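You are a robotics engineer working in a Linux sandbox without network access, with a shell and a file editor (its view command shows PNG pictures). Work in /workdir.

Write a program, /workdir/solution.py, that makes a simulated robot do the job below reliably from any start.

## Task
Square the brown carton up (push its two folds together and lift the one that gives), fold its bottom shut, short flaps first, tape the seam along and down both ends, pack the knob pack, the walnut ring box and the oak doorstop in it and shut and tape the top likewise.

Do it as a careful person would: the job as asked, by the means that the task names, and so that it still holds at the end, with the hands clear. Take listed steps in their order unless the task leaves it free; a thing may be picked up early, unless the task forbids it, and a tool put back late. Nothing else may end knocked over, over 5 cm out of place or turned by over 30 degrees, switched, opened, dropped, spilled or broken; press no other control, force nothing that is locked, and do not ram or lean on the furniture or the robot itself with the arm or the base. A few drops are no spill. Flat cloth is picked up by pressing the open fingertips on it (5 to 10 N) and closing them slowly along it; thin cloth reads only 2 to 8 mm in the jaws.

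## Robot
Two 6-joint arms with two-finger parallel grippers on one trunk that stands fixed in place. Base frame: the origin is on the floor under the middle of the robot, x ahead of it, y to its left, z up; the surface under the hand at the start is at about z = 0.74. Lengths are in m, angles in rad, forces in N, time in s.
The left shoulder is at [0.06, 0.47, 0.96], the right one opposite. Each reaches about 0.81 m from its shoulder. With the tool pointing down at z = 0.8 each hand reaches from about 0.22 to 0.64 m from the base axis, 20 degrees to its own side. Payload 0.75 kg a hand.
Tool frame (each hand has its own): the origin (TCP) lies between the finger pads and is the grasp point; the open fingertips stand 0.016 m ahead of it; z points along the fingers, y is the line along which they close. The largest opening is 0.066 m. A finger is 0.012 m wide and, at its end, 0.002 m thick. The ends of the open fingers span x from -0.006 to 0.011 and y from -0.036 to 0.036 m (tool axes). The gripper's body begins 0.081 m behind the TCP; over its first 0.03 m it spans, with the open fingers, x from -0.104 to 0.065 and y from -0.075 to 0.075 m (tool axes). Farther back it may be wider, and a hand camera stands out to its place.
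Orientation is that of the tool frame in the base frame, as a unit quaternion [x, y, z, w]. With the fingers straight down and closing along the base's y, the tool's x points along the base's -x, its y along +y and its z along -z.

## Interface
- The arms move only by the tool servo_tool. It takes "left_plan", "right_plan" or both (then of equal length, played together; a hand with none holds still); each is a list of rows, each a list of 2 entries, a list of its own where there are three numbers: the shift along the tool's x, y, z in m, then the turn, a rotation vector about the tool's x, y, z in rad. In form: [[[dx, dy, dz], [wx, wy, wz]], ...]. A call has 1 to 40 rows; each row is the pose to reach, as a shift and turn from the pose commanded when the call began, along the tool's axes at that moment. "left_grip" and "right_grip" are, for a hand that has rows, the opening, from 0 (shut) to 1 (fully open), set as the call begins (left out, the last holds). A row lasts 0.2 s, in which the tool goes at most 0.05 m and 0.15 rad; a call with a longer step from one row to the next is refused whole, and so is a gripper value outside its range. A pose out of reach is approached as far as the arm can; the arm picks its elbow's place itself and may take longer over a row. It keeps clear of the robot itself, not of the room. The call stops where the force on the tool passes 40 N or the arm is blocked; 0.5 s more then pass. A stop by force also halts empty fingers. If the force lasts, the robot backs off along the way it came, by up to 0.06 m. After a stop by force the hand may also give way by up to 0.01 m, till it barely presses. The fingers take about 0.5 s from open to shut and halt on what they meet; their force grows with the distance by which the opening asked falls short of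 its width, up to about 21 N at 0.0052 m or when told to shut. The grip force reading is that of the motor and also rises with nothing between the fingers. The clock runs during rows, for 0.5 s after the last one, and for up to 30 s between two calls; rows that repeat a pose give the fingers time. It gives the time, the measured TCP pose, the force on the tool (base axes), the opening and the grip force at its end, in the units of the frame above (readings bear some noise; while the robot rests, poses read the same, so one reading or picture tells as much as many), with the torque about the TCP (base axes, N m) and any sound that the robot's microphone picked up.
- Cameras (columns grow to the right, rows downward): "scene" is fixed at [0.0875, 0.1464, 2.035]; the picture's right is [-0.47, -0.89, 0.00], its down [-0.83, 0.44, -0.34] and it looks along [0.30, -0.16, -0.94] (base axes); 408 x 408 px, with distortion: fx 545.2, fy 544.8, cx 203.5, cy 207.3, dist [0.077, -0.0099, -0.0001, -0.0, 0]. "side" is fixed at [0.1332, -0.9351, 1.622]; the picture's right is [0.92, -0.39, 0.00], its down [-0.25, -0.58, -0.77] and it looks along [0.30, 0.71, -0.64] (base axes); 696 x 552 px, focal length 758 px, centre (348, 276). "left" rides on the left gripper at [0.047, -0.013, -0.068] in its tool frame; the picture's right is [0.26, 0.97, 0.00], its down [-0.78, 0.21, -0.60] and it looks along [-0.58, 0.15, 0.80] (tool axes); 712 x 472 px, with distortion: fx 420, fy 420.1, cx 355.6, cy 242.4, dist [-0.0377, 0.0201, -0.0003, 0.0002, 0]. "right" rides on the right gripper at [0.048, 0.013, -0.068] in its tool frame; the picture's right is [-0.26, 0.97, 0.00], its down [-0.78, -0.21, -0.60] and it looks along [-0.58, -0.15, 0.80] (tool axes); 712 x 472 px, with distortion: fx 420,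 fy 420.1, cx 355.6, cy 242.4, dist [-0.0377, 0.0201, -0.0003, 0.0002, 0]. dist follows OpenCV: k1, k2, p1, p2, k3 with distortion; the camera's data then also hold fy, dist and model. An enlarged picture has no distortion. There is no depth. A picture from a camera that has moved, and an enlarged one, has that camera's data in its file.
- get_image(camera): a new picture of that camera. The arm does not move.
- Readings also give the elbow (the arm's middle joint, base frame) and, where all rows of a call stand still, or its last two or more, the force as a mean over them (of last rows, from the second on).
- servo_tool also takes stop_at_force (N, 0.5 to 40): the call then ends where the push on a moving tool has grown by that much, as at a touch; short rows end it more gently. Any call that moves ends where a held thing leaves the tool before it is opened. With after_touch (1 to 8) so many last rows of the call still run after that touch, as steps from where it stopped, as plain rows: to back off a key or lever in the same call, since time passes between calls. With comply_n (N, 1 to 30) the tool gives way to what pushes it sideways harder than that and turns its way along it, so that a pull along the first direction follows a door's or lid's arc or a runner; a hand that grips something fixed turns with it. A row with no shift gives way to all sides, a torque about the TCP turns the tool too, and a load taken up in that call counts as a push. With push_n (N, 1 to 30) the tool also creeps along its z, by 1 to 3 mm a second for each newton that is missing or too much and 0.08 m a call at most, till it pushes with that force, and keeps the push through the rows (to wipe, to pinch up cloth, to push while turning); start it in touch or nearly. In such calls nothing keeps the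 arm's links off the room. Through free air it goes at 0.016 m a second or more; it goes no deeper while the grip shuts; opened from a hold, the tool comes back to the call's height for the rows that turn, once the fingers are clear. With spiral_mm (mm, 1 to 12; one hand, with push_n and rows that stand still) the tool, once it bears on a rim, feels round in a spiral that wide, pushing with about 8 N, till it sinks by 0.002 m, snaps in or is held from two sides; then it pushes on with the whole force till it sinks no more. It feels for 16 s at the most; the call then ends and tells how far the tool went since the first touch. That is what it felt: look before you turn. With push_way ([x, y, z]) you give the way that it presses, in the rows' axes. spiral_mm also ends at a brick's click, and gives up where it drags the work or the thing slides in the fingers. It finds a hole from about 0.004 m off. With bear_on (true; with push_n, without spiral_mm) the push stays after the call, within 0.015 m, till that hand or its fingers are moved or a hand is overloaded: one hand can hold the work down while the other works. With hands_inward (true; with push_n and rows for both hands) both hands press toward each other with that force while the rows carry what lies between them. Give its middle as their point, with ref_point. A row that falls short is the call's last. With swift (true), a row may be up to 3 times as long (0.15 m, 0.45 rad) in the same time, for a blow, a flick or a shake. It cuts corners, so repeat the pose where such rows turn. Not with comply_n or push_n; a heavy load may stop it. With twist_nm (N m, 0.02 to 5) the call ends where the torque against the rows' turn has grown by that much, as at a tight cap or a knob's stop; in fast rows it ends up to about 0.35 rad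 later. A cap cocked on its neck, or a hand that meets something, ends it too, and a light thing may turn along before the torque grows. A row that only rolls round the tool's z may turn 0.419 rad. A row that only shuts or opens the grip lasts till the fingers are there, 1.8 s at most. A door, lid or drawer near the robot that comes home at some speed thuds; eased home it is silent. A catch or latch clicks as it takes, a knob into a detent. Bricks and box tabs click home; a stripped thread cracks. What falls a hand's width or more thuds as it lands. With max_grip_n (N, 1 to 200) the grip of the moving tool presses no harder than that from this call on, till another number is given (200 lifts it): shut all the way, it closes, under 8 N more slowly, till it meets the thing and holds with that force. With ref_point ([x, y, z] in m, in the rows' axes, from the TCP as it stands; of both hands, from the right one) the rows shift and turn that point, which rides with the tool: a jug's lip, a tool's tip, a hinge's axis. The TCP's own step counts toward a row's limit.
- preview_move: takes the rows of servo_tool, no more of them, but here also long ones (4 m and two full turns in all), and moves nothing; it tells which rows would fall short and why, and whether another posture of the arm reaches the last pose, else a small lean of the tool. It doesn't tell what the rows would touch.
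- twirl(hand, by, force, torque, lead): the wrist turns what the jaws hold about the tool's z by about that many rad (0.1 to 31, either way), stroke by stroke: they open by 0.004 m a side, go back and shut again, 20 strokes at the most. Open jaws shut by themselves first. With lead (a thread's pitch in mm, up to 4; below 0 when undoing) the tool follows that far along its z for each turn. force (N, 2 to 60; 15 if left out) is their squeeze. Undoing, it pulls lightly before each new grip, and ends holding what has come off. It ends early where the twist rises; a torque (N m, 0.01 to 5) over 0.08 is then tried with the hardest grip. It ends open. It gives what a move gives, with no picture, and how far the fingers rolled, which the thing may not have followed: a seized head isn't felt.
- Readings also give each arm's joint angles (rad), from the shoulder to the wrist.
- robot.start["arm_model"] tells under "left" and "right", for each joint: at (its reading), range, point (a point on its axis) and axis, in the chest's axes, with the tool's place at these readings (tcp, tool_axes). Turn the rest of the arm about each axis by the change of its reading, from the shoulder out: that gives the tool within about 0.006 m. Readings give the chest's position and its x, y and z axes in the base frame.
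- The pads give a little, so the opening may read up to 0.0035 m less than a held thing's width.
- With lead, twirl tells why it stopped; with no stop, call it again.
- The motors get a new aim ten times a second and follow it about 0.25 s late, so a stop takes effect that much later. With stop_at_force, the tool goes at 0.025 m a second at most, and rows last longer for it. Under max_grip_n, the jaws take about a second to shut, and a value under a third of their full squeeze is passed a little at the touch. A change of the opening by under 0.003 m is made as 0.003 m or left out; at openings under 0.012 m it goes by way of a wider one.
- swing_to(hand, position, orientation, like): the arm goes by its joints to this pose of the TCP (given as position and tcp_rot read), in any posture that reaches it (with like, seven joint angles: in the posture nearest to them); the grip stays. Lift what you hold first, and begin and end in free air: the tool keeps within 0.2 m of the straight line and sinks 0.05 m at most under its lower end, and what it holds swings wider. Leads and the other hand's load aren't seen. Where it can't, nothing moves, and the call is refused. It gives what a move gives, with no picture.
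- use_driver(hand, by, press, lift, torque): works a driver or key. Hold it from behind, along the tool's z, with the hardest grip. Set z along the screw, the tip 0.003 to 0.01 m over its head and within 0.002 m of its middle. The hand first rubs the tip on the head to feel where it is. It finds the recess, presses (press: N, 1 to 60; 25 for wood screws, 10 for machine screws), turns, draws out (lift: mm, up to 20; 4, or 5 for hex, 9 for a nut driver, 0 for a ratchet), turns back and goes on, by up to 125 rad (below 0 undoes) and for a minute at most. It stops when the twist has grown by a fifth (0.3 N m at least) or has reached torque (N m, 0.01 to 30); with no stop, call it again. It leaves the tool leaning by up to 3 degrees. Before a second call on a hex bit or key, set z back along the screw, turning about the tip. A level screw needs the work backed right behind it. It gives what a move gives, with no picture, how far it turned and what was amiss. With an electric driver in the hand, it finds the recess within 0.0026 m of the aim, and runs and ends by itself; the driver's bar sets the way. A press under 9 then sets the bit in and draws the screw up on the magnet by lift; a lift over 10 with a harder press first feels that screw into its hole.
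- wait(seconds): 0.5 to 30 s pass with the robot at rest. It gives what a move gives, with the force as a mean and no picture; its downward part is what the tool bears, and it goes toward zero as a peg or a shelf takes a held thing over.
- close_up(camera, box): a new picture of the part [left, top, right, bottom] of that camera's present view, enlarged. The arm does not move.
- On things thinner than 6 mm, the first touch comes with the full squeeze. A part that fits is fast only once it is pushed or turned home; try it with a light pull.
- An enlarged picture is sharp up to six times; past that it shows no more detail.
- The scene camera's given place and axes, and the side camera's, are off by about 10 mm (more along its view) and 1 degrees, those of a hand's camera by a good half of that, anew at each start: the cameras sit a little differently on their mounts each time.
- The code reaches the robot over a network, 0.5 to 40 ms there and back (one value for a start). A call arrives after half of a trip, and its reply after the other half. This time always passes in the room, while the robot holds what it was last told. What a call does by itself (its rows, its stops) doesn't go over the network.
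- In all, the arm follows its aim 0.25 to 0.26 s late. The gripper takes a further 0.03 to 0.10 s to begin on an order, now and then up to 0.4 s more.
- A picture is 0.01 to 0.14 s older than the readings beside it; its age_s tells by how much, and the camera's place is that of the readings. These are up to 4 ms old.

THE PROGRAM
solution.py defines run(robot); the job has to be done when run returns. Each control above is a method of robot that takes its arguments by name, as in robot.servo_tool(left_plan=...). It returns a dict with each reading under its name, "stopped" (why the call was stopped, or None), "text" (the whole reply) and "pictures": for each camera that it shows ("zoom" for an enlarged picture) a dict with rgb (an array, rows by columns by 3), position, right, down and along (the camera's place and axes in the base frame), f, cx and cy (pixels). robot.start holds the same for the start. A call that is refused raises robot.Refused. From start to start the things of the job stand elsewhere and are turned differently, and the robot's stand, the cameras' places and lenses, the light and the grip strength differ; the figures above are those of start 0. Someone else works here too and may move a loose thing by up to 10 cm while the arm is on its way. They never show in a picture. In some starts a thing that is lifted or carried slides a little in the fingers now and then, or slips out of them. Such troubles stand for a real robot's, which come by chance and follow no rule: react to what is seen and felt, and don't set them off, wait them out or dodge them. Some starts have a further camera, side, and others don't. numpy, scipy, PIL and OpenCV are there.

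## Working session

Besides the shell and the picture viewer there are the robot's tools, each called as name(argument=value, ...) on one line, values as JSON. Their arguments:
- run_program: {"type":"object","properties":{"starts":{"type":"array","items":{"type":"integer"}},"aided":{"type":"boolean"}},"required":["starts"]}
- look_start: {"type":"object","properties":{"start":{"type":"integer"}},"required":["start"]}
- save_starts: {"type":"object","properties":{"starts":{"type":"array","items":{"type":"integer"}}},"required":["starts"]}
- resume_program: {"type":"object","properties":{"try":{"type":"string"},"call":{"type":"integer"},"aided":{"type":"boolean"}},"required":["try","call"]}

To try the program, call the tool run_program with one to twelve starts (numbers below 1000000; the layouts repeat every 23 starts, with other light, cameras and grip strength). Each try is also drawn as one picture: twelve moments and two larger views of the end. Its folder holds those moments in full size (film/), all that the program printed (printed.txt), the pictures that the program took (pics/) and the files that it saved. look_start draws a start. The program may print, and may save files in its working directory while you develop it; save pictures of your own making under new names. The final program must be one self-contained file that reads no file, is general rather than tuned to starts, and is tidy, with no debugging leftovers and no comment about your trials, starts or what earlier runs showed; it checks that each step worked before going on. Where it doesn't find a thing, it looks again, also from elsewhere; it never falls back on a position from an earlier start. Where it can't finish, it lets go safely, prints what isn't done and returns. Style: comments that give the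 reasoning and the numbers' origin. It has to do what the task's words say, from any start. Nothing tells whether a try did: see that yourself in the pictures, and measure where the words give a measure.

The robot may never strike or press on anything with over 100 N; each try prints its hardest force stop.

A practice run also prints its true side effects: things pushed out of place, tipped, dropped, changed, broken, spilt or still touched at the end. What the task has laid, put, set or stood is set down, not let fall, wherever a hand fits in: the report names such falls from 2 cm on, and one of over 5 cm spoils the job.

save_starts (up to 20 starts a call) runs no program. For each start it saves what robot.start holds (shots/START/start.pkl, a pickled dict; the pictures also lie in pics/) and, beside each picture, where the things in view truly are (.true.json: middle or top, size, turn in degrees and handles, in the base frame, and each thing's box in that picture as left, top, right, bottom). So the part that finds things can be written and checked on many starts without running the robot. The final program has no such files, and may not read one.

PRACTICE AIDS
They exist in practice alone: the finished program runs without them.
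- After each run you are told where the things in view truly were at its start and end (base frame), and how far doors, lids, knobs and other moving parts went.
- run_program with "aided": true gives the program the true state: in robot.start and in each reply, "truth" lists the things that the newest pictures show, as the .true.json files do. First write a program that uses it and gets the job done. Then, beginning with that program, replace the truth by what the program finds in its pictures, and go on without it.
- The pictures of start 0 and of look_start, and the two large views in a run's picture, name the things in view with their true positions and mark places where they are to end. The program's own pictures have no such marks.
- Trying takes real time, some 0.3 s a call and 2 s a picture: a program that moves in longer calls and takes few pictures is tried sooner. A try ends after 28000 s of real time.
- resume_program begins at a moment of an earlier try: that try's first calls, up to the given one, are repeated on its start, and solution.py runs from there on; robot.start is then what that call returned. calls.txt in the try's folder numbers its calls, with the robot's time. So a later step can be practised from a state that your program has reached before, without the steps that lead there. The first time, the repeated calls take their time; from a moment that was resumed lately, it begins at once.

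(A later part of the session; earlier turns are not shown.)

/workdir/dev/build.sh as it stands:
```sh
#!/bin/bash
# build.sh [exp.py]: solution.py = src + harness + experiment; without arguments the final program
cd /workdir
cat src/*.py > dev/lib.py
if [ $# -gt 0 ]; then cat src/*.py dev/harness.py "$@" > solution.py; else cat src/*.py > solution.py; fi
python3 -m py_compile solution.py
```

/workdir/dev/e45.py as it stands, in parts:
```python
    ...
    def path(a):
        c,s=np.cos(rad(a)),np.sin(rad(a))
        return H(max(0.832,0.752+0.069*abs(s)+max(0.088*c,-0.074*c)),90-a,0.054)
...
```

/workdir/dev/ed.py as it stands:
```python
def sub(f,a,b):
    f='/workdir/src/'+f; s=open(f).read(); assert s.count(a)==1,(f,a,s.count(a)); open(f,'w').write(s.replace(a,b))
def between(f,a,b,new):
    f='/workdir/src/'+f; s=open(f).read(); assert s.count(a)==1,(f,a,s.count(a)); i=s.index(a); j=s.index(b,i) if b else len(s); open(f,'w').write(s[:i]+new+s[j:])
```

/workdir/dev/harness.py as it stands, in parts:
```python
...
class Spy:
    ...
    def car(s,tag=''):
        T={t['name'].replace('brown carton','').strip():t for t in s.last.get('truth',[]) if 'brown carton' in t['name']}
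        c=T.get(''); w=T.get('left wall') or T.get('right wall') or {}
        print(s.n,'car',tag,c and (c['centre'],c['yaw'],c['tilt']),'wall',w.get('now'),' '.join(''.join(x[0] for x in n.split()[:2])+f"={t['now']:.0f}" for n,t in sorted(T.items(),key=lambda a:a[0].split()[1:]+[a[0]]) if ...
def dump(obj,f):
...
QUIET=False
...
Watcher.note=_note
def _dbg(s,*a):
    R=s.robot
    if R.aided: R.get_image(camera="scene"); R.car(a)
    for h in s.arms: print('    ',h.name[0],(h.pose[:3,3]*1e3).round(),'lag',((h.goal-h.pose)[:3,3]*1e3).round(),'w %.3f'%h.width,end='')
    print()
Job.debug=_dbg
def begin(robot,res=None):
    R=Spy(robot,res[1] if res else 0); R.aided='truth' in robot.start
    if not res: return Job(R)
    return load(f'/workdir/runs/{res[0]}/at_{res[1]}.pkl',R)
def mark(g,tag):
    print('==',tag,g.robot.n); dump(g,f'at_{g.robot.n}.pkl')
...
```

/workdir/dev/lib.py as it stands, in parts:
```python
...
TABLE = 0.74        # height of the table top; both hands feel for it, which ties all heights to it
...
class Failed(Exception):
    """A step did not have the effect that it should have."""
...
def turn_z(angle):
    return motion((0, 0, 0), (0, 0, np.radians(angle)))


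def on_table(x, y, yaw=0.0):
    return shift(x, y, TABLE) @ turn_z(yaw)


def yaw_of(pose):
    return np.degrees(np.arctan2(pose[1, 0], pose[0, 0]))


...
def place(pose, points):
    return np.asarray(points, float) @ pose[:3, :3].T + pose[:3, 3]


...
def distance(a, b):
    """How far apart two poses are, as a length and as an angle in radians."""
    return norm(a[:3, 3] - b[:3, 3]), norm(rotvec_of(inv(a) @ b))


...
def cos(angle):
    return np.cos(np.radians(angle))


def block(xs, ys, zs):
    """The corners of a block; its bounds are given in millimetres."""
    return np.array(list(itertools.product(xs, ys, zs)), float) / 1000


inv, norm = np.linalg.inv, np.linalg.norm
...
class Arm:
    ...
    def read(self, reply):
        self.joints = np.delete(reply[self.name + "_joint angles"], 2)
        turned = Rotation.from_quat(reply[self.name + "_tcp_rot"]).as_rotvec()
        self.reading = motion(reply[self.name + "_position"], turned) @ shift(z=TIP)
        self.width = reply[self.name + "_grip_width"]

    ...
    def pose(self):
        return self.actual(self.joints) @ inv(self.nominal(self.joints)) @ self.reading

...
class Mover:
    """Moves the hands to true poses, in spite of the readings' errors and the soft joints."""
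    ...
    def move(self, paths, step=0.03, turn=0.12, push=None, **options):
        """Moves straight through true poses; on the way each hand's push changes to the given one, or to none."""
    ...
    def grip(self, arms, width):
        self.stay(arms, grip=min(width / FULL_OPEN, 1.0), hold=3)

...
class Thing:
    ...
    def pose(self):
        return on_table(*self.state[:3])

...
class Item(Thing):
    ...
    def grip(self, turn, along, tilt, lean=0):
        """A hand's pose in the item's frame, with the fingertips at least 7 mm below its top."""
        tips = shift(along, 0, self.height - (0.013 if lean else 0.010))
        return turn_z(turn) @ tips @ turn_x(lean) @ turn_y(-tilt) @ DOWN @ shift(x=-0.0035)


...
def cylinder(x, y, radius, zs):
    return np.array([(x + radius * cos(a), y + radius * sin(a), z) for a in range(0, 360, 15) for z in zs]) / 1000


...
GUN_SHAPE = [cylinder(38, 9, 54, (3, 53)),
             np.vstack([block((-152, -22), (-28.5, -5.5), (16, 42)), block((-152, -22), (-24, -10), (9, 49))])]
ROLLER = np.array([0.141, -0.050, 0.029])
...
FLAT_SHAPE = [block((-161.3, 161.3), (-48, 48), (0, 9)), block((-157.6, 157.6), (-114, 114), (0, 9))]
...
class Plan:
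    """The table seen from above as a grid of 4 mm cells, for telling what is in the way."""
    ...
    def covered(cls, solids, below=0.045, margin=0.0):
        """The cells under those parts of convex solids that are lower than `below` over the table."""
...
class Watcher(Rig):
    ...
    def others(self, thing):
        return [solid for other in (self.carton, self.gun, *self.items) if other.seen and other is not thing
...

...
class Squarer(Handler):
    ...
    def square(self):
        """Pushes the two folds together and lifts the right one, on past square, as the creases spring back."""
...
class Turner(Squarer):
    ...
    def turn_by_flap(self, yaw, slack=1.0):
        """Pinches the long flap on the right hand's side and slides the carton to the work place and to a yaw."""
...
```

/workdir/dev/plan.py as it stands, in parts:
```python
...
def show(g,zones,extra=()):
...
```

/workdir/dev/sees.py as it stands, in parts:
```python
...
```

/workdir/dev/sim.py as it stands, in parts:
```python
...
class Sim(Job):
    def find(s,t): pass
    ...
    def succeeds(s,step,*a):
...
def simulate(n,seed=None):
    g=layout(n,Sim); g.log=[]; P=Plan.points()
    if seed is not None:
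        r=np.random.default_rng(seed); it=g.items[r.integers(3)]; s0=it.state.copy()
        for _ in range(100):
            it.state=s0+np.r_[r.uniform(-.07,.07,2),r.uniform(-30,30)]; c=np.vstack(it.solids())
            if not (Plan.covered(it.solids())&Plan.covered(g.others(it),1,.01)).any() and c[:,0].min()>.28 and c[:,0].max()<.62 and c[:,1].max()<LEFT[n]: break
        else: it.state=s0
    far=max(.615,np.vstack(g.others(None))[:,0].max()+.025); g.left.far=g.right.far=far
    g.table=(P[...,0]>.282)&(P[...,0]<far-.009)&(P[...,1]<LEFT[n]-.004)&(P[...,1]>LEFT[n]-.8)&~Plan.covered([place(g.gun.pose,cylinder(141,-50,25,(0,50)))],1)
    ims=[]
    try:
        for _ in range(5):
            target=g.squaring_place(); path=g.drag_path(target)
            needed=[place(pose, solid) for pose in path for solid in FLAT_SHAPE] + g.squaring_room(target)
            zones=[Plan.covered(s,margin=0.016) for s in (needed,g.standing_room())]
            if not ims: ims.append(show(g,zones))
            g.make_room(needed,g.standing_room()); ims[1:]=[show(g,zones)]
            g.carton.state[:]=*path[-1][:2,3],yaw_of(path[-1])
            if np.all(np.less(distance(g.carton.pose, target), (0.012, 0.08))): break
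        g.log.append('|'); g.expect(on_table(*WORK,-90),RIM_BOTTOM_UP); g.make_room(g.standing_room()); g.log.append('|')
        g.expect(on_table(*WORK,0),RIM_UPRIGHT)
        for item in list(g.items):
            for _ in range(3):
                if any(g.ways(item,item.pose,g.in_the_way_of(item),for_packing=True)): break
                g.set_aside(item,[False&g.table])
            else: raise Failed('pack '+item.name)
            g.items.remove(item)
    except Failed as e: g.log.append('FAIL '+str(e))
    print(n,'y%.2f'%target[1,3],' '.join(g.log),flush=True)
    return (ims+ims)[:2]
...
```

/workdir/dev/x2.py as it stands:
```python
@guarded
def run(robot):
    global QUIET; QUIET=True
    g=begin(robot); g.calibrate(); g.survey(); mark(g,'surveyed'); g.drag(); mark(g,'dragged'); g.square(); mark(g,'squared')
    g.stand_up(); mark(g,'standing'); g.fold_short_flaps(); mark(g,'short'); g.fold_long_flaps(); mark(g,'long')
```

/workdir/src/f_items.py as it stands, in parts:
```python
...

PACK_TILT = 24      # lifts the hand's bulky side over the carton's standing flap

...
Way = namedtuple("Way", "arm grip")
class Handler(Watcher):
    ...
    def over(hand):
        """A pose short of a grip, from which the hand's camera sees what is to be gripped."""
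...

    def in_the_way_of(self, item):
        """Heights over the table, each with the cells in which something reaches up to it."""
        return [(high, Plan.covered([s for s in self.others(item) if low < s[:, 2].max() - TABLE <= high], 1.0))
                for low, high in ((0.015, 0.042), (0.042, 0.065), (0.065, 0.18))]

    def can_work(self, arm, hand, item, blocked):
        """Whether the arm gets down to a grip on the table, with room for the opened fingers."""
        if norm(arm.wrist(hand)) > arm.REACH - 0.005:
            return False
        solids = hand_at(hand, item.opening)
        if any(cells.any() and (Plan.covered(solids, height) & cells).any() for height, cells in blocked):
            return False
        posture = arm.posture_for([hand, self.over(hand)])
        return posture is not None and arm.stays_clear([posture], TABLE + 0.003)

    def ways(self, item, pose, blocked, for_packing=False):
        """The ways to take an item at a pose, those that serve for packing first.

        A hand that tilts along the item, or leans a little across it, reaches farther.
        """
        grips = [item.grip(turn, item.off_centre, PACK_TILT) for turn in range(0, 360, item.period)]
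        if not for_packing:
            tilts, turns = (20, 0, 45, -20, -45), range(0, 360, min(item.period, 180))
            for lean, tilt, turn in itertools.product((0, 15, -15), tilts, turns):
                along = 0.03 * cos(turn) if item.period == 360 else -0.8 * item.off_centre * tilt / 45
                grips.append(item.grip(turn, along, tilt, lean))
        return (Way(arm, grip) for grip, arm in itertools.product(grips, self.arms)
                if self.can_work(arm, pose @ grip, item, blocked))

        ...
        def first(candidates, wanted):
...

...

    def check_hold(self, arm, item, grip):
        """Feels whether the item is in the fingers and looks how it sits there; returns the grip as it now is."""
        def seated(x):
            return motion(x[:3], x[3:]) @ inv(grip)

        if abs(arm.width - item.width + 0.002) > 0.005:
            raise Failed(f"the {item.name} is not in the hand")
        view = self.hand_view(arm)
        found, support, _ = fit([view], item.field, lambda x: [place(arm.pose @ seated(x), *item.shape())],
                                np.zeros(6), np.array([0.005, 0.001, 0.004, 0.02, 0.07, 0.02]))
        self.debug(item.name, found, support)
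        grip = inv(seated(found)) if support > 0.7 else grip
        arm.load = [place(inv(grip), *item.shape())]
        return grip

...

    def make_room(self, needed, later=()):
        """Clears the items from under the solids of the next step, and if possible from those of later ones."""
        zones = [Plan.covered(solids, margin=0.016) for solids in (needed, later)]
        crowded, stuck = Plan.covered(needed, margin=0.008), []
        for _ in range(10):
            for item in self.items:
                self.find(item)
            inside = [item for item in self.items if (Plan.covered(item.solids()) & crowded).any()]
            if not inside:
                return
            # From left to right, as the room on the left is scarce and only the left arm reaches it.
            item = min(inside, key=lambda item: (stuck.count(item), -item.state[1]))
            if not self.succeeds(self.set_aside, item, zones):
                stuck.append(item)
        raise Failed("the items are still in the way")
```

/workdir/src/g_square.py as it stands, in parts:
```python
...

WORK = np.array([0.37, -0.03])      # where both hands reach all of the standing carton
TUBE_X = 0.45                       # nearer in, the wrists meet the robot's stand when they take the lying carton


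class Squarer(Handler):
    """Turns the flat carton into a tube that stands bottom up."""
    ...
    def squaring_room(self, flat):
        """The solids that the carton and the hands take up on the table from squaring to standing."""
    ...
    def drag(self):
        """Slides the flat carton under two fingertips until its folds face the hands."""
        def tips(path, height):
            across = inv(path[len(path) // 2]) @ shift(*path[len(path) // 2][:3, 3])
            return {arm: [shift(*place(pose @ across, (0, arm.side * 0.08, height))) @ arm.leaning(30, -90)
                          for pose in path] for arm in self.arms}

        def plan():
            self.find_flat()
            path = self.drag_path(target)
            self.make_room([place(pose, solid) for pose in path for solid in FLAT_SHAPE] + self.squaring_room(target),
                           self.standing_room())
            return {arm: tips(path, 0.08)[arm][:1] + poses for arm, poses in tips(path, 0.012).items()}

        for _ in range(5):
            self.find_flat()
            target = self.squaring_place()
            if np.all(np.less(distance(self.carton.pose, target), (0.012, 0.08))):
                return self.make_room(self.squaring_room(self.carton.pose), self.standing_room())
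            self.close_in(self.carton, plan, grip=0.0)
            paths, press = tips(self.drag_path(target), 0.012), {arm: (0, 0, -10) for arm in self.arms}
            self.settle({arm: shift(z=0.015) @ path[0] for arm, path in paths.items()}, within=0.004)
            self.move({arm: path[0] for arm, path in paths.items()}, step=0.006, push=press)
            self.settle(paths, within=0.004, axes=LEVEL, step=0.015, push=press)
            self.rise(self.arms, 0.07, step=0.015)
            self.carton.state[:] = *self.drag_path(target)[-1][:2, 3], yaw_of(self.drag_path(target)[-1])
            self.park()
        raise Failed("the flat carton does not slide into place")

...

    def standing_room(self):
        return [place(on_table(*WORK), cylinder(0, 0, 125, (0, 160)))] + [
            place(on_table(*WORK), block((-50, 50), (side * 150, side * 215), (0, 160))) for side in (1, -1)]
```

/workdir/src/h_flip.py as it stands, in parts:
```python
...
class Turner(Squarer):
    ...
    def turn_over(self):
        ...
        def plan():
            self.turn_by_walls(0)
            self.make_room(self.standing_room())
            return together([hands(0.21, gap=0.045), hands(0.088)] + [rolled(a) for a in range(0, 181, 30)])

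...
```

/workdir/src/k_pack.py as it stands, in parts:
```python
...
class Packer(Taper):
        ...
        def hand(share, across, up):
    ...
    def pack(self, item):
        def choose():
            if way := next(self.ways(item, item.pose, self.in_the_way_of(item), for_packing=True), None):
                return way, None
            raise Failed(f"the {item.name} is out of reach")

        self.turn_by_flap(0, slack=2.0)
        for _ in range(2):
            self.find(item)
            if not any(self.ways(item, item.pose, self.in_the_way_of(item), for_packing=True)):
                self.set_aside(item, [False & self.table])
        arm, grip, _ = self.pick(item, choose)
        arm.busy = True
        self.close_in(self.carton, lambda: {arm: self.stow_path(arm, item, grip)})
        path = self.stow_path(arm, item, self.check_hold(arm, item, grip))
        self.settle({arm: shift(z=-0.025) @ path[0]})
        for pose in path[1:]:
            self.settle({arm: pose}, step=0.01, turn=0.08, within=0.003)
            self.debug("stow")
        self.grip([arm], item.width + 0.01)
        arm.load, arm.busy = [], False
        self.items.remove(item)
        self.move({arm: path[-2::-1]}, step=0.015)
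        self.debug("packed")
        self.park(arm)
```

```bash
cd /workdir; python3 - <<'E'
import sys; sys.path.insert(0,'dev')
from ed import *
between('f_items.py','    def in_the_way_of','    def can_work','''    def in_the_way_of(self, item, *more):
        """Heights over the table, each with the cells in which something reaches up to it."""
        solids = self.others(item) + list(more)
        return [(high, Plan.covered([s for s in solids if low < s[:, 2].max() - TABLE <= high], 1.0))
                for low, high in ((0.015, 0.042), (0.042, 0.065), (0.065, 0.18))]

''')
between('f_items.py','    def ways(','    def check_hold','''    def ways(self, item, pose, blocked, leans):
        """The ways to take an item at a pose: those that serve for packing, and others for each of the leans.

        A hand that tilts along the item, or leans a little across it, reaches farther.
        """
        grips = [item.grip(turn, item.off_centre, PACK_TILT) for turn in range(0, 360, item.period)]
        for lean, tilt, turn in itertools.product(leans, (20, 0, 45, -20, -45), range(0, 360, min(item.period, 180))):
            along = 0.03 * cos(turn) if item.period == 360 else -0.8 * item.off_centre * tilt / 45
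            grips.append(item.grip(turn, along, tilt, lean))
        return (Way(arm, grip) for grip, arm in itertools.product(grips, self.arms)
                if self.can_work(arm, pose @ grip, item, blocked))

    def free_spots(self, item, zones):
        """Poses for the item on the table, outside the zones and clear of all else; the remotest first."""
        gun = place(self.gun.pose, np.vstack([*GUN_SHAPE, ROLLER]))
        taken = [Plan.covered(self.others(item), 1.0, 0.018), Plan.covered([gun], 1.0, 0.045), *zones]
        free, points, spots = np.uint8(self.table & ~np.any(taken, axis=0)), Plan.points(), []
        for yaw in range(0, 360, 30):
            corners = place(turn_z(yaw), item.shape()[0])[:, :2] / Plan.CELL + 17
            footprint = cv2.fillConvexPoly(np.zeros((35, 35), np.uint8), cv2.convexHull(np.int32(corners + 0.5)), 1)
            spots += [(x, y, yaw) for x, y, _ in points[::3, ::2][cv2.erode(free, footprint)[::3, ::2] > 0]]
        return [on_table(*spot) for spot in sorted(spots, key=lambda spot: -spot[0] - abs(spot[1]))]

    def plan_move(self, item, zones):
        """A way and a spot outside the zones, if possible one to pack the item from.

        Where no arm reaches both the item and such a spot, it is a spot from which the other arm can go on.
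        Only as a last resort is the last of two zones ignored.
        """
        def moves(start, spots, leans):
            ways = list(self.ways(item, start, now, leans))
            return ((way, spot) for spot in spots for way in ways if self.can_work(way.arm, spot @ way.grip, item, now))

        def final_move(start, spots, leans, leans_later):
            return next((move for move in moves(start, spots, leans)
                         if any(self.ways(item, move[1], later, leans_later))), None)

        now, later = self.in_the_way_of(item), self.in_the_way_of(item, STANDING_ROOM[0])
        midway = sorted(self.free_spots(item, []), key=lambda spot: norm(spot[:2, 3] - (0.3, -0.1 * np.sign(item.state[1]))))
        for goals, leans_later in itertools.product([self.free_spots(item, z) for z in (zones, zones[:1])], ((), (0,))):
            for leans in ((0,), (15, -15)):
                if move := final_move(item.pose, goals, leans, leans_later):
                    return move
            for way, spot in itertools.islice(moves(item.pose, midway, (0, 15, -15)), 0, 300, 30):
                if final_move(spot, goals, (0,), leans_later):
                    return way, spot
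        raise Failed(f"there is no room for the {item.name}")

''')
between('f_items.py','    def make_room','        crowded, stuck','''    def make_room(self, needed):
        """Clears the items from under the solids of the next step, and if possible from the standing carton's room."""
        zones = [Plan.covered(solids, margin=0.016) for solids in (needed, STANDING_ROOM)]
''')
sub('f_items.py','''PACK_TILT = 24 ''','''WORK = np.array([0.37, -0.03])      # where both hands reach all of the standing carton
# What the standing carton takes up as it is turned there, and the hands' bulky sides as they turn it over.
STANDING_ROOM = [place(on_table(*WORK), solid) for solid in (
    cylinder(0, 0, 125, (0, 160)), block((-50, 50), (150, 215), (0, 160)), block((-50, 50), (-215, -150), (0, 160)))]
PACK_TILT = 24 ''')
sub('g_square.py','''WORK = np.array([0.37, -0.03])      # where both hands reach all of the standing carton
TUBE_X = 0.45                       #''','TUBE_X = 0.45       #')
between('g_square.py','\n    def standing_room',None,'')
sub('g_square.py','''self.squaring_room(target),
                           self.standing_room())''','self.squaring_room(target))')
sub('g_square.py','self.squaring_room(self.carton.pose), self.standing_room())','self.squaring_room(self.carton.pose))')
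s=open('src/h_flip.py').read().replace(', self.standing_room())',')').replace('self.make_room(self.standing_room())','self.make_room(STANDING_ROOM)'); open('src/h_flip.py','w').write(s)
s=open('src/k_pack.py').read().replace('for_packing=True','leans=()').replace('[False & self.table]','[]'); open('src/k_pack.py','w').write(s)
s=open('dev/sim.py').read().replace('for_packing=True','leans=()').replace('[False&g.table]','[]').replace('g.make_room(needed,g.standing_room())','g.make_room(needed)').replace('g.standing_room()','STANDING_ROOM').replace('&~Plan.covered([place(g.gun.pose,cylinder(141,-50,25,(0,50)))],1)','&(P[...,1]>g.gun.state[1])'); open('dev/sim.py','w').write(s)
E
dev/build.sh dev/x2.py; cd dev; time python3 sim.py | sort -n
```

```text
0 y-0.15 knob/l(0.49,0.21)0s oak /r(0.60,-0.36)0s | |
1 y-0.13 oak /l(0.56,0.22)0s waln/r(0.60,-0.34)0s | |
2 y-0.09 oak /l(0.53,0.27)0s waln/r(0.56,-0.27)0s knob/l(0.56,0.18)0s | |
3 y-0.11 oak /l(0.57,0.24)0s waln/l(0.60,0.16)0s knob/l(0.47,0.21)0s | | oak /l*(0.53,0.24)0s
4 y-0.15 knob/l(0.55,0.09)0s waln/r(0.58,-0.34)0s | |
5 y-0.04 waln/l(0.32,0.06)1s oak /r(0.58,-0.33)0s waln/r(0.59,-0.23)0s | | knob/l(0.56,0.20)1s
6 y-0.16 oak /l*(0.52,0.12)1s waln/r(0.56,-0.45)0s knob/r*(0.55,-0.36)0s | |
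7 y-0.13 waln/r(0.56,-0.32)0s oak /l(0.53,0.22)0s knob/l(0.56,0.13)0s | |
8 y-0.13 oak /r(0.56,-0.36)0s knob/r*(0.56,-0.23)0s | |
9 y-0.21 waln/r(0.56,-0.40)0s knob/l(0.56,0.15)0s | | oak /l(0.52,0.18)1s
10 y-0.17 oak /l(0.56,0.15)0s knob/l(0.58,0.08)3s waln/l(0.46,0.15)11s | | knob/l(0.58,0.08)8s knob/l(0.58,0.08)9s knob/l(0.58,0.08)8s FAIL pack knob pack
11 y-0.15 waln/l(0.52,0.20)0s oak /l*(0.34,0.06)0s oak /r(0.60,-0.35)0s | | knob/l*(0.55,0.10)0s
12 y-0.19 !oak  knob/l(0.45,0.14)5s !oak  !oak  !oak  !oak  !oak  !oak  !oak  !oak  FAIL the items are still in the way
13 y-0.10 waln/l(0.56,0.21)0s oak /l(0.49,0.19)0s knob/r*(0.56,-0.27)0s | |
14 y-0.14 oak /l(0.58,0.22)0s waln/r(0.61,-0.26)0s | | knob/l*(0.59,0.13)0s
15 y-0.13 oak /l(0.51,0.21)0s waln/l(0.48,0.14)0s | | FAIL there is no room for the knob pack
16 y-0.21 oak /r(0.56,-0.39)0s knob/l(0.54,0.12)0s waln/r*(0.56,0.03)4s | | waln/l(0.56,0.10)1s
17 y-0.17 waln/r(0.60,-0.39)0s oak /r(0.59,-0.28)0s knob/r*(0.33,0.10)0s knob/l(0.58,0.13)0s | |
18 y-0.01 oak /l(0.53,0.28)0s waln/l(0.56,0.21)0s !knob !knob !knob !knob !knob !knob !knob !knob FAIL the items are still in the way
19 y-0.11 oak /l(0.55,0.25)0s knob/r(0.48,0.15)0s | |
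20 y-0.19 waln/r(0.64,-0.44)0s knob/l*(0.34,0.13)1s knob/r(0.63,-0.33)0s | | oak /l(0.52,0.16)2s
21 y-0.21 waln/r(0.56,-0.40)0s oak /l*(0.53,0.14)0s !knob !knob !knob !knob !knob !knob !knob !knob FAIL the items are still in the way
22 y-0.10 oak /r(0.58,-0.29)0s knob/l(0.50,0.24)0s | |
real	2m38.088s
user	4m9.604s
sys	0m0.133s
```

View /workdir/dev/m.png

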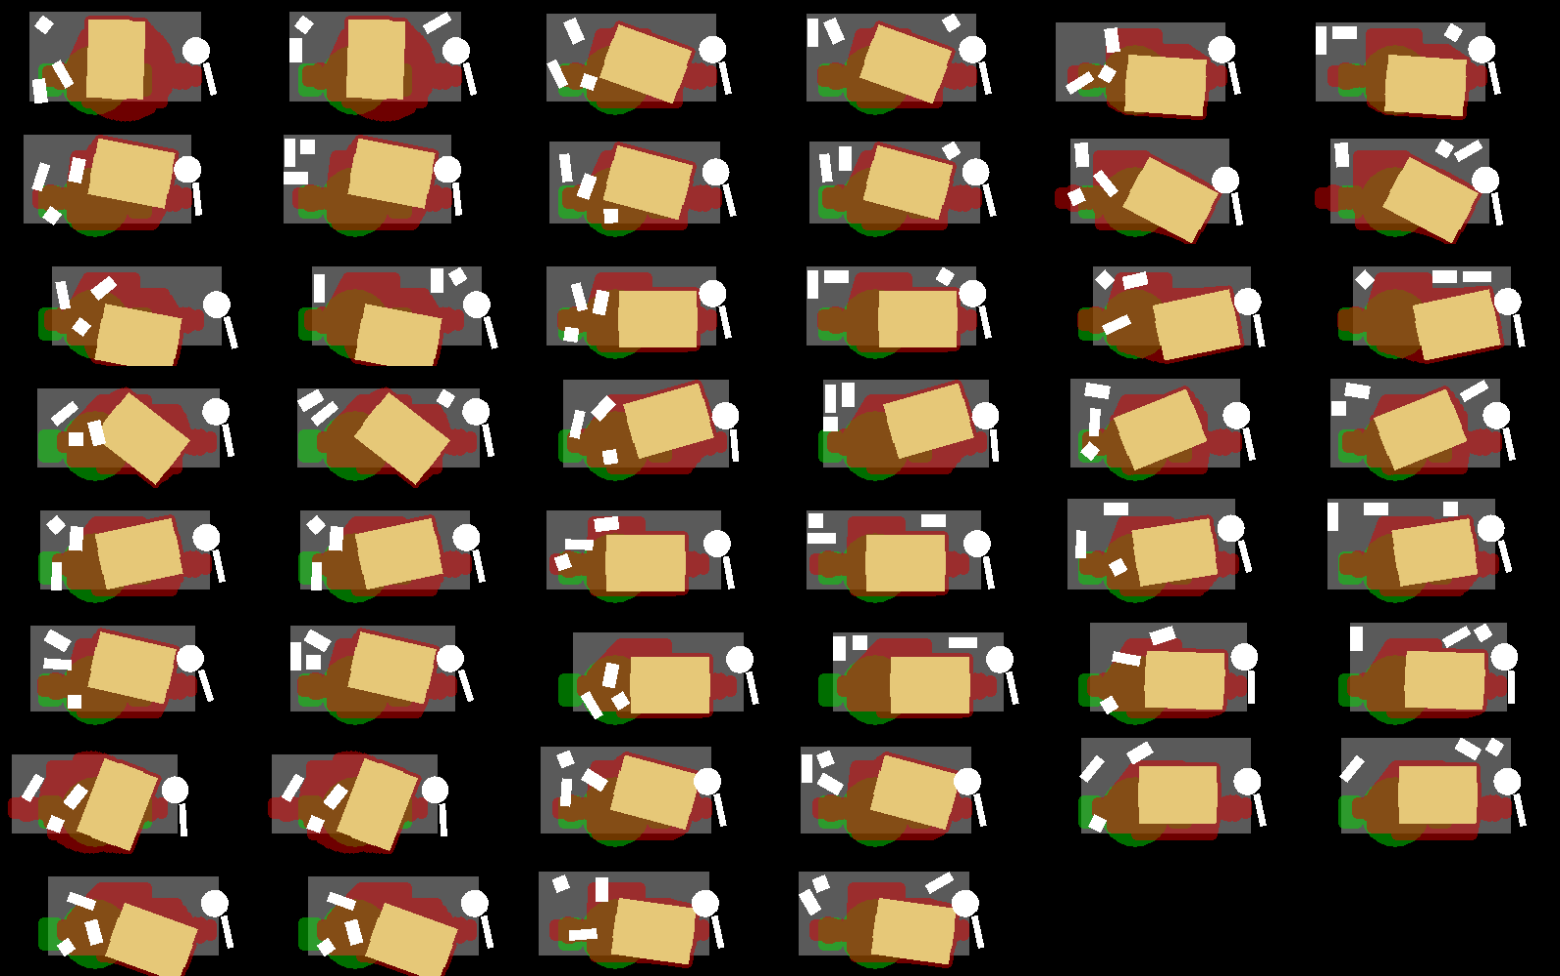

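```bash
cd /workdir; python3 - <<'E'
import sys; sys.path.insert(0,'dev')
from ed import *
between('f_items.py','    def plan_move(','    def check_hold','''    def plan_move(self, item, zones):
        """A way and a spot outside the first zone, and as many more as can be; if possible one to pack the item from.

        Where no arm reaches both the item and such a spot, it is a spot from which the other arm can go on.
        """
        def moves(start, spots, leans):
            ways = list(self.ways(item, start, now, leans))
            return ((way, spot) for spot in spots for way in ways if self.can_work(way.arm, spot @ way.grip, item, now))

        now, later = self.in_the_way_of(item), self.in_the_way_of(item, STANDING_ROOM[0])
        midway = self.free_spots(item, [])
        midway.sort(key=lambda spot: norm(spot[:2, 3] - (0.3, -0.1 * np.sign(item.state[1]))))
        demands = [(zones[:count], leans) for count in range(len(zones), 0, -1) for leans in ((), (0,))]
        for outside, leans in demands or [([], ())]:
            goals = [spot for spot in self.free_spots(item, outside)[::2] if any(self.ways(item, spot, later, leans))]
            relays = (move for move in itertools.islice(moves(item.pose, midway, (0, 15, -15)), 0, 300, 30)
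                      if any(moves(move[1], goals, (0,))))
            for move in itertools.chain(moves(item.pose, goals, (0,)), moves(item.pose, goals, (15, -15)), relays):
                return move
        raise Failed(f"there is no room for the {item.name}")

''')
between('f_items.py','    def make_room',None,'''    def rearrange(self, misplaced, zones):
        """Sets items aside until none is misplaced. Where one cannot be moved, its neighbour makes room for the hand."""
        stuck = []
        for _ in range(10):
            for item in self.items:
                self.find(item)
            if not any(map(misplaced, self.items)):
                return
            # From left to right, as the room on the left is scarce and only the left arm reaches it.
            item = min(filter(misplaced, self.items), key=lambda item: (stuck.count(item), -item.state[1]))
            neighbours = sorted(self.items, key=lambda other: norm(other.state[:2] - item.state[:2]))[1:]
            if item in stuck and neighbours:
                self.succeeds(self.set_aside, neighbours[0], [Plan.covered(item.solids(), margin=0.11), *zones])
            if not self.succeeds(self.set_aside, item, zones):
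                stuck.append(item)
        raise Failed("the items cannot be put where they are needed")

    def make_room(self, needed, *later):
        """Clears the items from under the solids of the next step, and if possible from those of later ones."""
        crowded = Plan.covered(needed, margin=0.008)
        self.rearrange(lambda item: (Plan.covered(item.solids()) & crowded).any(),
                       [Plan.covered(solids, margin=0.016) for solids in (needed, *later, STANDING_ROOM)])
''')
sub('g_square.py','for solid in FLAT_SHAPE] + self.squaring_room(target))','for solid in FLAT_SHAPE], self.squaring_room(target))')
between('k_pack.py','        def choose():','        arm, grip, _ =','''        def ways():
            return self.ways(item, item.pose, self.in_the_way_of(item), leans=())

        def choose():
            self.rearrange(lambda other: other is item and not any(ways()), [])
            return next(ways()), None

        self.turn_by_flap(0, slack=2.0)
''')
s=open('dev/sim.py').read()
i=s.index('            needed='); j=s.index("        g.log.append('|'); g.expect")
s=s[:i]+'''            needed=[place(pose, solid) for pose in path for solid in FLAT_SHAPE]
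            zones=[Plan.covered(s,margin=0.016) for s in (needed,g.squaring_room(target),STANDING_ROOM)]
            if not ims: ims.append(show(g,zones))
            g.make_room(needed,g.squaring_room(target))
            g.carton.state[:]=*path[-1][:2,3],yaw_of(path[-1])
            if np.all(np.less(distance(g.carton.pose, target), (0.012, 0.08))): break
        g.log.append('|'); g.make_room(g.squaring_room(target)); ims[1:]=[show(g,zones[1:])]
'''+s[j:]
i=s.index('            for _ in range(3):'); j=s.index('            g.items.remove')
s=s[:i]+"            g.rearrange(lambda o: o is item and not any(g.ways(item,item.pose,g.in_the_way_of(item),())),[])\n"+s[j:]
open('dev/sim.py','w').write(s)
E
dev/build.sh dev/x2.py; cd dev; time python3 sim.py | sort -n
```

```text
0 y-0.15 | knob/l(0.49,0.21)1s oak /r(0.60,-0.33)1s | |
1 y-0.13 | oak /l(0.56,0.22)1s waln/r(0.60,-0.34)2s | |
2 y-0.09 waln/l(0.56,0.26)3s knob/l(0.49,0.24)1s | oak /l(0.56,0.15)0s | | knob/l*(0.47,0.26)6s
3 y-0.11 knob/l(0.59,0.21)0s | oak /l(0.48,0.24)1s waln/l(0.60,0.10)2s | |
4 y-0.15 waln/r(0.58,-0.34)1s | knob/l(0.54,0.09)0s | |
5 y-0.04 oak /r(0.57,-0.32)1s | waln/l*(0.55,-0.06)1s waln/r(0.59,-0.22)1s | | knob/l(0.58,0.18)5s
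6 y-0.16 waln/r(0.56,-0.45)2s knob/r*(0.55,-0.36)0s | oak /l*(0.55,0.08)0s | |
7 y-0.13 knob/l(0.52,0.22)0s | waln/r(0.56,-0.32)1s oak /l(0.53,0.15)0s | | knob/l(0.48,0.22)5s
8 y-0.13 oak /r(0.56,-0.36)0s | knob/l(0.34,0.09)0s knob/r(0.55,-0.23)0s | |
9 y-0.21 knob/r(0.32,0.12)0s | knob/r(0.56,-0.38)0s waln/l(0.56,0.18)1s | | oak /l(0.46,0.18)8s
10 y-0.17 waln/l(0.60,0.15)1s | oak /l(0.34,0.03)1s oak /r(0.57,-0.39)1s knob/l(0.50,0.15)0s | |
11 y-0.15 | waln/l(0.52,0.20)2s oak /l*(0.34,0.06)1s oak /r(0.59,-0.34)1s | | knob/l*(0.55,0.10)6s
12 y-0.19 | oak /l(0.34,0.02)0s knob/r*(0.56,-0.34)0s oak /l(0.46,0.13)4s | oak /l(0.56,-0.00)10s | !oak  waln/l(0.44,0.16)10s oak /l*(0.52,0.13)6s
13 y-0.10 oak /l(0.53,0.22)1s | waln/l(0.56,0.15)2s knob/r*(0.55,-0.33)0s | | oak /l(0.50,0.22)5s
14 y-0.14 waln/r(0.61,-0.26)2s | oak /l(0.58,0.22)1s | | knob/l*(0.58,0.13)7s
15 y-0.13 waln/r*(0.60,-0.32)3s | oak /l(0.51,0.21)0s | | knob/l*(0.58,0.12)6s waln/r(0.60,-0.33)13s
16 y-0.21 knob/r(0.56,-0.40)0s waln/r(0.56,-0.30)1s | oak /l(0.53,0.12)0s | |
17 y-0.17 oak /r(0.60,-0.38)0s | waln/r(0.60,-0.28)1s knob/r*(0.33,0.10)0s knob/l(0.58,0.13)0s | |
18 y-0.01 waln/l(0.56,0.27)1s knob/l(0.36,0.28)5s | knob/l*(0.55,-0.00)1s oak /l(0.48,0.25)0s knob/r(0.55,-0.26)0s | |
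19 y-0.11 knob/l*(0.53,0.25)0s | oak /l(0.56,0.09)0s | |
20 y-0.19 | waln/r(0.64,-0.44)4s knob/l*(0.34,0.13)2s knob/r(0.60,-0.35)1s | | oak /l(0.52,0.16)8s
21 y-0.21 knob/r(0.56,-0.38)0s | waln/l(0.56,0.13)1s oak /r*(0.31,-0.45)2s | | oak /r(0.54,-0.40)8s
22 y-0.10 oak /r(0.57,-0.28)1s knob/l(0.50,0.24)0s | | |
real	1m30.660s
user	2m59.719s
sys	0m0.132s
```

```bash
cd /workdir; python3 - <<'E'
import sys; sys.path.insert(0,'dev')
from ed import *
sub('f_items.py','''            for move in itertools.chain(moves(item.pose, goals, (0,)), moves(item.pose, goals, (15, -15)), relays):
                return move
''','''            direct = itertools.chain(moves(item.pose, goals, (0,)), moves(item.pose, goals, (15, -15)))
            if move := next(direct, None) or next(relays, None):
                return move
''')
s=open('dev/harness.py').read()
s=s.replace('''def _dbg(s,*a):
    R=s.robot
''','''def _dbg(s,*a):
    R=s.robot
    if isinstance(a[0],str) and a[0].split()[0] in('knob','oak','walnut'):
        print(R.n,'hold',a[0][:4],np.r_[a[1][:3]*1e3,np.degrees(a[1][3:])].round().astype(int),'%.2f'%a[2],['%.3f'%h.width for h in s.arms]); return
''').replace('''    if R.aided: R.get_image(camera="scene"); R.car(a)
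    for h in s.arms: print('    ',h.name[0],(h.pose[:3,3]*1e3).round(),'lag',((h.goal-h.pose)[:3,3]*1e3).round(),'w %.3f'%h.width,end='')
    print()''','''    if R.aided: R.get_image(camera="scene")
    R.car(' '.join(str(np.round(x).astype(int) if isinstance(x,list) else x) for x in a if isinstance(x,(str,int,float)) or isinstance(x,list) and len(x)==3))
    for h in s.arms: print(' |',h.name[0],*((h.goal-h.pose)[:3,3]*1e3).round().astype(int),'w%.0f'%(h.width*1e3),end='')
    print()''')
s=s.replace('''        print(s.n,'car',tag,c and (c['centre'],c['yaw'],c['tilt']),'wall',w.get('now'),' '.join(''.join(x[0] for x in n.split()[:2])+f"={t['now']:.0f}" for n,t in sorted(T.items(),key=lambda a:a[0].split()[1:]+[a[0]]) if 'flap' in n))''',
'''        print(s.n,tag,':',*((*np.int32(np.round(np.array(c['centre'])*1e3)),int(c['yaw']),c['tilt']) if c else ()),'W',w.get('now'),' '.join(''.join(x[0] for x in n.split()[:2])+f"{t['now']:.0f}" for n,t in sorted(T.items(),key=lambda a:a[0].split()[1:]+[a[0]]) if 'flap' in n and abs(t['now'])>2),end='')''')
open('dev/harness.py','w').write(s)
E
dev/build.sh dev/x2.py
```

```text
(no output)
```

run_program(starts=[13], aided=true)

```text
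start 13: the program ran to its end; ended at 373 s after 186 calls; force stops 1, the hardest at 40 N; side effects: none; picture: runs/075_start13/film.png
truly, at the start (base frame, m): brown carton middle [0.39, -0.09, 0.742], turned -90.0 degrees; knob pack middle [0.55, 0.005, 0.756], turned 97.0 degrees; brown carton inside top [0.348, -0.09, 0.808], turned -90.0 degrees; walnut ring box middle [0.393, 0.183, 0.759], turned 20.0 degrees; oak doorstop middle [0.466, 0.117, 0.757], turned 88.0 degrees; brown carton front bottom flap middle [0.309, -0.09, 0.742], turned to 0.0 degrees (shut 90.0, open 0.0); brown carton left bottom flap middle [0.313, -0.06, 0.748], turned to 0.0 degrees (shut 90.0, open 0.0); brown carton back bottom flap middle [0.309, -0.22, 0.75], turned to 0.0 degrees (shut 90.0, open 0.0); brown carton left wall middle [0.39, -0.06, 0.748], turned to 2.0 degrees (shut 90.0, open 0.0); brown carton back wall middle [0.39, -0.22, 0.75], turned to 178.0 degrees (shut 90.0, open 0.0); brown carton left top flap middle [0.467, -0.06, 0.748], turned to 0.0 degrees (shut 90.0, open 0.0); brown carton front top flap middle [0.471, -0.09, 0.742], turned to 0.0 degrees (shut 90.0, open 0.0); brown carton back top flap middle [0.471, -0.22, 0.75], turned to 0.0 degrees (shut 90.0, open 0.0); red tape gun middle [0.434, -0.461, 0.769], turned 10.0 degrees; carton leaflet middle [0.719, -0.155, 0.873], turned -90.0 degrees
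truly, at the end (base frame, m): brown carton middle [0.382, -0.03, 0.742], turned -92.0 degrees; knob pack middle [0.556, -0.341, 0.756], turned -60.0 degrees; brown carton inside top [0.34, -0.029, 0.808], turned -92.0 degrees; walnut ring box middle [0.566, 0.153, 0.759], turned 1.0 degrees; oak doorstop middle [0.538, 0.222, 0.757], turned -1.0 degrees; brown carton right wall middle [0.376, -0.191, 0.744], turned to 2.0 degrees (shut 90.0, open 0.0); brown carton left wall middle [0.383, 0.0, 0.748], turned to 2.0 degrees (shut 90.0, open 0.0); brown carton back wall middle [0.377, -0.16, 0.75], turned to 178.0 degrees (shut 90.0, open 0.0); brown carton right top flap middle [0.454, -0.193, 0.744], turned to 0.0 degrees (shut 90.0, open 0.0); brown carton left top flap middle [0.461, -0.003, 0.748], turned to 0.0 degrees (shut 90.0, open 0.0); brown carton right bottom flap middle [0.299, -0.188, 0.744], turned to 0.2 degrees (shut 90.0, open 0.0); brown carton left bottom flap middle [0.306, 0.002, 0.748], turned to 0.0 degrees (shut 90.0, open 0.0); brown carton back top flap middle [0.459, -0.163, 0.75], turned to 0.0 degrees (shut 90.0, open 0.0); brown carton back bottom flap middle [0.296, -0.157, 0.75], turned to 0.0 degrees (shut 90.0, open 0.0); brown carton front top flap middle [0.463, -0.033, 0.742], turned to 0.1 degrees (shut 90.0, open 0.0); brown carton front bottom flap middle [0.301, -0.027, 0.742], turned to 0.1 degrees (shut 90.0, open 0.0)
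truly, parts that move: brown carton front bottom flap turns from 90 (shut) to 0 (open) degrees: 0 at the start, 0 to 0.1 on the way, 0.1 at the end; brown carton left bottom flap turns from 90 (shut) to 0 (open) degrees: 0 at the start, 0 to 0 on the way, 0 at the end; brown carton back bottom flap turns from 90 (shut) to 0 (open) degrees: 0 at the start, 0 to 0 on the way, 0 at the end; brown carton left wall turns from 90 (shut) to 0 (open) degrees: 2 at the start, 2 to 2 on the way, 2 at the end; brown carton back wall turns from 90 (shut) to 0 (open) degrees: 178 at the start, 178 to 178 on the way, 178 at the end; brown carton left top flap turns from 90 (shut) to 0 (open) degrees: 0 at the start, 0 to 0 on the way, 0 at the end; brown carton front top flap turns from 90 (shut) to 0 (open) degrees: 0 at the start, 0 to 0.1 on the way, 0.1 at the end; brown carton back top flap turns from 90 (shut) to 0 (open) degrees: 0 at the start, 0 to 0 on the way, 0 at the end
54 see tape g [ 439 -417] [-58] 0.61 0.91 | 
59 see tape g [ 430 -460] [11] 0.77 1.00 | ([0.434, -0.461], 10.0)
== surveyed 66
88 hold oak  [ 2  0 -3  0  0 -1] 0.81 ['0.037', '0.066']
90 hold oak  [-1  0  0  0  1  0] 0.92 ['0.037', '0.066']
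121 see walnut [391 185] [20] 0.00 0.69 | ([0.32, 0.188], 16.0)
123 see walnut [391 185] [20] 0.00 1.00 | ([0.32, 0.188], 16.0)
135 hold waln [-2  1  0  0  0  0] 0.61 ['0.053', '0.000']
137 hold waln [-1  2  0  0  0  0] 0.91 ['0.053', '0.000']
160 hold knob [-1 -1  2  1 -1 -1] 0.89 ['0.066', '0.052']
164 hold knob [ 1  1 -1  0  0  0] 0.99 ['0.066', '0.052']
== dragged 173
183 see carton [382 -85] [-94] 0.78 0.93 | ([0.388, -0.021], -94.0)
185 STOP stopped in row 2 (right hand): the force on the tool passed its limit at 40 N (the readings are from after the
185 PLAY stopped in row 2 (right hand): the force on the tool passed its limit at 40 N (the readings are from after the stop); the commande
line 1203, in square
line 1198, in fold
line 334, in move
line 1687, in _dplay
line 324, in play
<run_path>.Failed: stopped in row 2 (right hand): the force on the tool passed its limit at 40 N (the readings are from after the stop); the commanded pose is now the measured one
```

```bash
cd /workdir; tail -14 runs/075_start13/calls.txt | cut -c1-330; python3 dev/sees.py 075* 2 600 see_17[5-9]* see_18*
```

```text
173 348.7 s close_up
174 354.6 s servo_tool
175 356.4 s swing_to
176 363.0 s servo_tool
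177 363.0 s close_up
178 364.8 s servo_tool
179 365.8 s servo_tool
180 366.7 s servo_tool
181 368.3 s servo_tool
182 370.1 s servo_tool
183 370.1 s close_up
184 371.9 s servo_tool
185 372.8 s servo_tool
186 372.9 s close_up
2
```

View /workdir/dev/m.png

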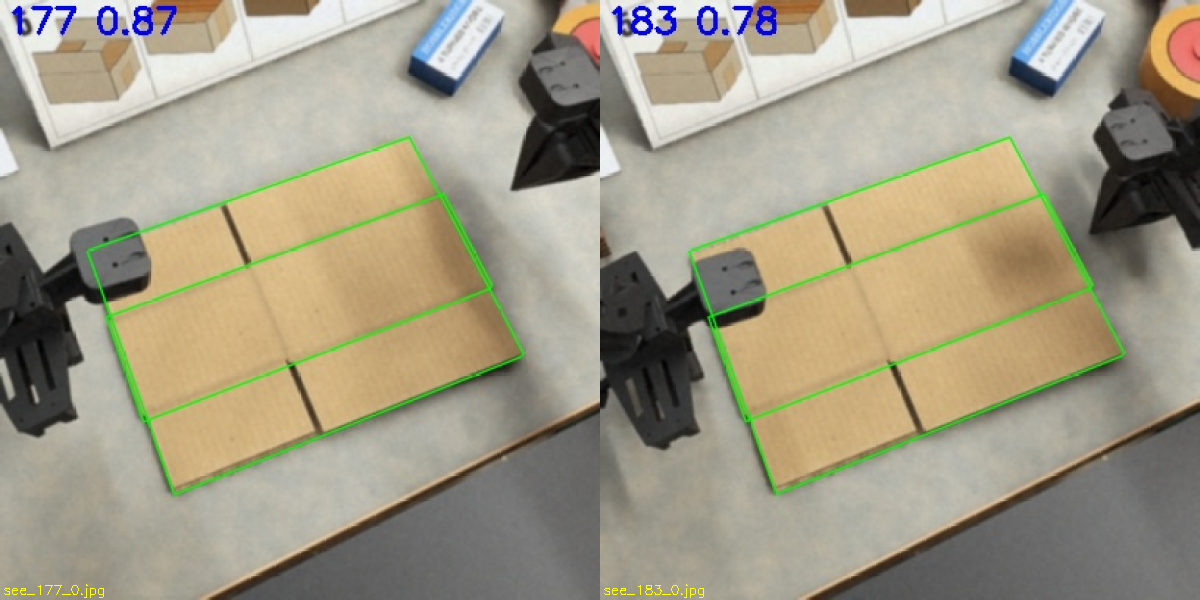

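```bash
cd /workdir; cat >> dev/harness.py <<'E'
TRACE=[False]
_play2=Mover.play
def _tplay(s,postures,**k):
    try: _play2(s,postures,**k)
    finally:
        if TRACE[0]:
            L=s.robot.last
            print(s.robot.n,*[f"{h.name[0]} {(h.pose[:3,3]*1e3).round().astype(int)} c{((h.command-h.reading)[:3,3]*1e3).round().astype(int)} F{np.round(L[h.name+'_wrist_force']).astype(int)}".replace('  ',' ').replace('[ ','[') for h in postures])
Mover.play=_tplay
E
cat > dev/x3.py <<'E'
@guarded
def run(robot):
    global QUIET; QUIET=True; TRACE[0]=True
    g=begin(robot,('075_start13',173)); g.square(); mark(g,'squared')
E
dev/build.sh dev/x3.py
```

```text
(no output)
```

resume_program(try="075_start13", call=173, aided=true)

```text
start 13: the program ran to its end; ended at 403 s after 34 calls; force stops 0; side effects: none; picture: runs/076_start13/film.png
truly, at the start (base frame, m): brown carton middle [0.39, -0.09, 0.742], turned -90.0 degrees; knob pack middle [0.55, 0.005, 0.756], turned 97.0 degrees; brown carton inside top [0.348, -0.09, 0.808], turned -90.0 degrees; walnut ring box middle [0.393, 0.183, 0.759], turned 20.0 degrees; oak doorstop middle [0.466, 0.117, 0.757], turned 88.0 degrees; brown carton front bottom flap middle [0.309, -0.09, 0.742], turned to 0.0 degrees (shut 90.0, open 0.0); brown carton left bottom flap middle [0.313, -0.06, 0.748], turned to 0.0 degrees (shut 90.0, open 0.0); brown carton back bottom flap middle [0.309, -0.22, 0.75], turned to 0.0 degrees (shut 90.0, open 0.0); brown carton left wall middle [0.39, -0.06, 0.748], turned to 2.0 degrees (shut 90.0, open 0.0); brown carton back wall middle [0.39, -0.22, 0.75], turned to 178.0 degrees (shut 90.0, open 0.0); brown carton left top flap middle [0.467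, -0.06, 0.748], turned to 0.0 degrees (shut 90.0, open 0.0); brown carton front top flap middle [0.471, -0.09, 0.742], turned to 0.0 degrees (shut 90.0, open 0.0); brown carton back top flap middle [0.471, -0.22, 0.75], turned to 0.0 degrees (shut 90.0, open 0.0); red tape gun middle [0.434, -0.461, 0.769], turned 10.0 degrees; carton leaflet middle [0.719, -0.155, 0.873], turned -90.0 degrees
truly, at the end (base frame, m): brown carton middle [0.393, 0.006, 0.742], turned -95.0 degrees; knob pack middle [0.556, -0.341, 0.756], turned -60.0 degrees; brown carton inside top [0.351, 0.009, 0.808], turned -95.0 degrees; walnut ring box middle [0.566, 0.153, 0.759], turned 1.0 degrees; oak doorstop middle [0.538, 0.222, 0.757], turned -1.0 degrees; red tape gun middle [0.434, -0.461, 0.769], turned 10.0 degrees
truly, parts that move: brown carton front bottom flap turns from 90 (shut) to 0 (open) degrees: 0 at the start, 0 to 0.1 on the way, 0.1 at the end; brown carton left bottom flap turns from 90 (shut) to 0 (open) degrees: 0 at the start, 0 to 0 on the way, 0 at the end; brown carton back bottom flap turns from 90 (shut) to 0 (open) degrees: 0 at the start, 0 to 0 on the way, 0 at the end; brown carton left wall turns from 90 (shut) to 0 (open) degrees: 2 at the start, 2 to 135 on the way, 86.2 at the end; brown carton back wall turns from 90 (shut) to 0 (open) degrees: 178 at the start, 45 to 178 on the way, 93.8 at the end; brown carton left top flap turns from 90 (shut) to 0 (open) degrees: 0 at the start, 0 to 0 on the way, 0 at the end; brown carton front top flap turns from 90 (shut) to 0 (open) degrees: 0 at the start, 0 to 0.1 on the way, 0.1 at the end; brown carton back top flap turns from 90 (shut) to 0 (open) degrees: 0 at the start, 0 to 0 on the way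, 0 at the end
174 r [276 -767 1292] c[-2 1 7] F[2 0 0]
176 l [389 107 812] c[6 -5 11] F[-5 4 0] r [368 -274 822] c[1 3 3] F[0 0 0]
178 l [396 100 753] c[4 -5 7] F[-2 1 2] r [367 -270 753] c[4 4 3] F[-2 -1 2]
179 l [397 100 751] c[2 -5 6] F[0 0 2] r [367 -269 752] c[6 4 4] F[-3 -1 2]
180 l [396 99 751] c[0 -5 6] F[2 -1 2] r [370 -269 752] c[5 4 5] F[-3 -1 1]
181 l [397 99 743] c[0 -5 -4] F[-5 8 19] r [370 -268 745] c[5 4 -6] F[-17 -15 34]
182 l [396 99 743] c[0 -5 6] F[1 0 5] r [369 -268 745] c[6 4 4] F[-4 -4 9]
184 l [400 92 743] c[-7 -18  3] F[-6 11 13] r [376 -261 745] c[-1 18 2] F[-9 -15 18]
185 l [395 81 743] c[-18 -30 11] F[-4 14 7] r [369 -242 745] c[0 15 7] F[-4 -11  4]
186 0 : 388 -17 742 -94 0 W 2.0  | l -2 -4 0 w0 | r 2 -5 0 w0
187 l [395 80 743] c[-32 -47 17] F[0 22 7] r [370 -242 745] c[-4 29 13] F[-2 -19  2]
188 0 : 388 -17 742 -94 0 W 2.0  | l -3 -3 0 w0 | r 1 -5 0 w0
189 l [394 79 743] c[-34 -50 18] F[0 23 4] r [372 -239 776] c[-7 34 18] F[-3 -19 -2]
190 15 : 387 -19 742 -94 0 W 15.2  | l -1 -1 0 w0 | r -1 -3 2 w0
191 l [394 78 743] c[-21 -34 13] F[1 15 6] r [376 -204 837] c[-7 20 9] F[-1 -12  6]
192 45 : 387 -21 742 -94 0 W 47.8  | l -1 -1 0 w0 | r -3 -5 -3 w0
193 l [393 75 747] c[-15 -20  9] F[2 11 5] r [380 -192 850] c[-8 17 8] F[-1 -11  7]
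194 55 : 387 -23 744 -94 2 W 57.5  | l -1 2 -1 w0 | r -5 -1 -1 w0
195 l [388 71 747] c[-6 -11  7] F[2 3 3] r [378 -79 867] c[0 5 4] F[-3 -4 5]
196 105 : 379 -29 745 -95 2 W 112.9  | l 4 6 -1 w0 | r 4 -8 1 w0
197 l [399 192 841] c[3 -1 11] F[4 -1 -3]
198 r [396 -17 830] c[-8  0 -20] F[-6 -9 21]
199 145 : 393 -4 742 -94 0 W 135.0  | l 2 4 5 w0 | r -10 0 -12 w0
200 r [379 -159 856] c[3 0 13] F[4 2 -2]
201 70 : 393 6 742 -95 0 W 86.2  | l 2 4 5 w0 | r -2 -4 9 w0
202 r [375 -191 912] c[7 1 16] F[0 0 -4]
203 l [391 555 1162] c[-2 0 6] F[2 0 3] r [367 -587 1119] c[-1 1 5] F[3 -2 2]
204 see carton [388 -22] [-95  90] 0.35 1.00 | ([0.393, 0.006], -95.0)
== squared 206
```

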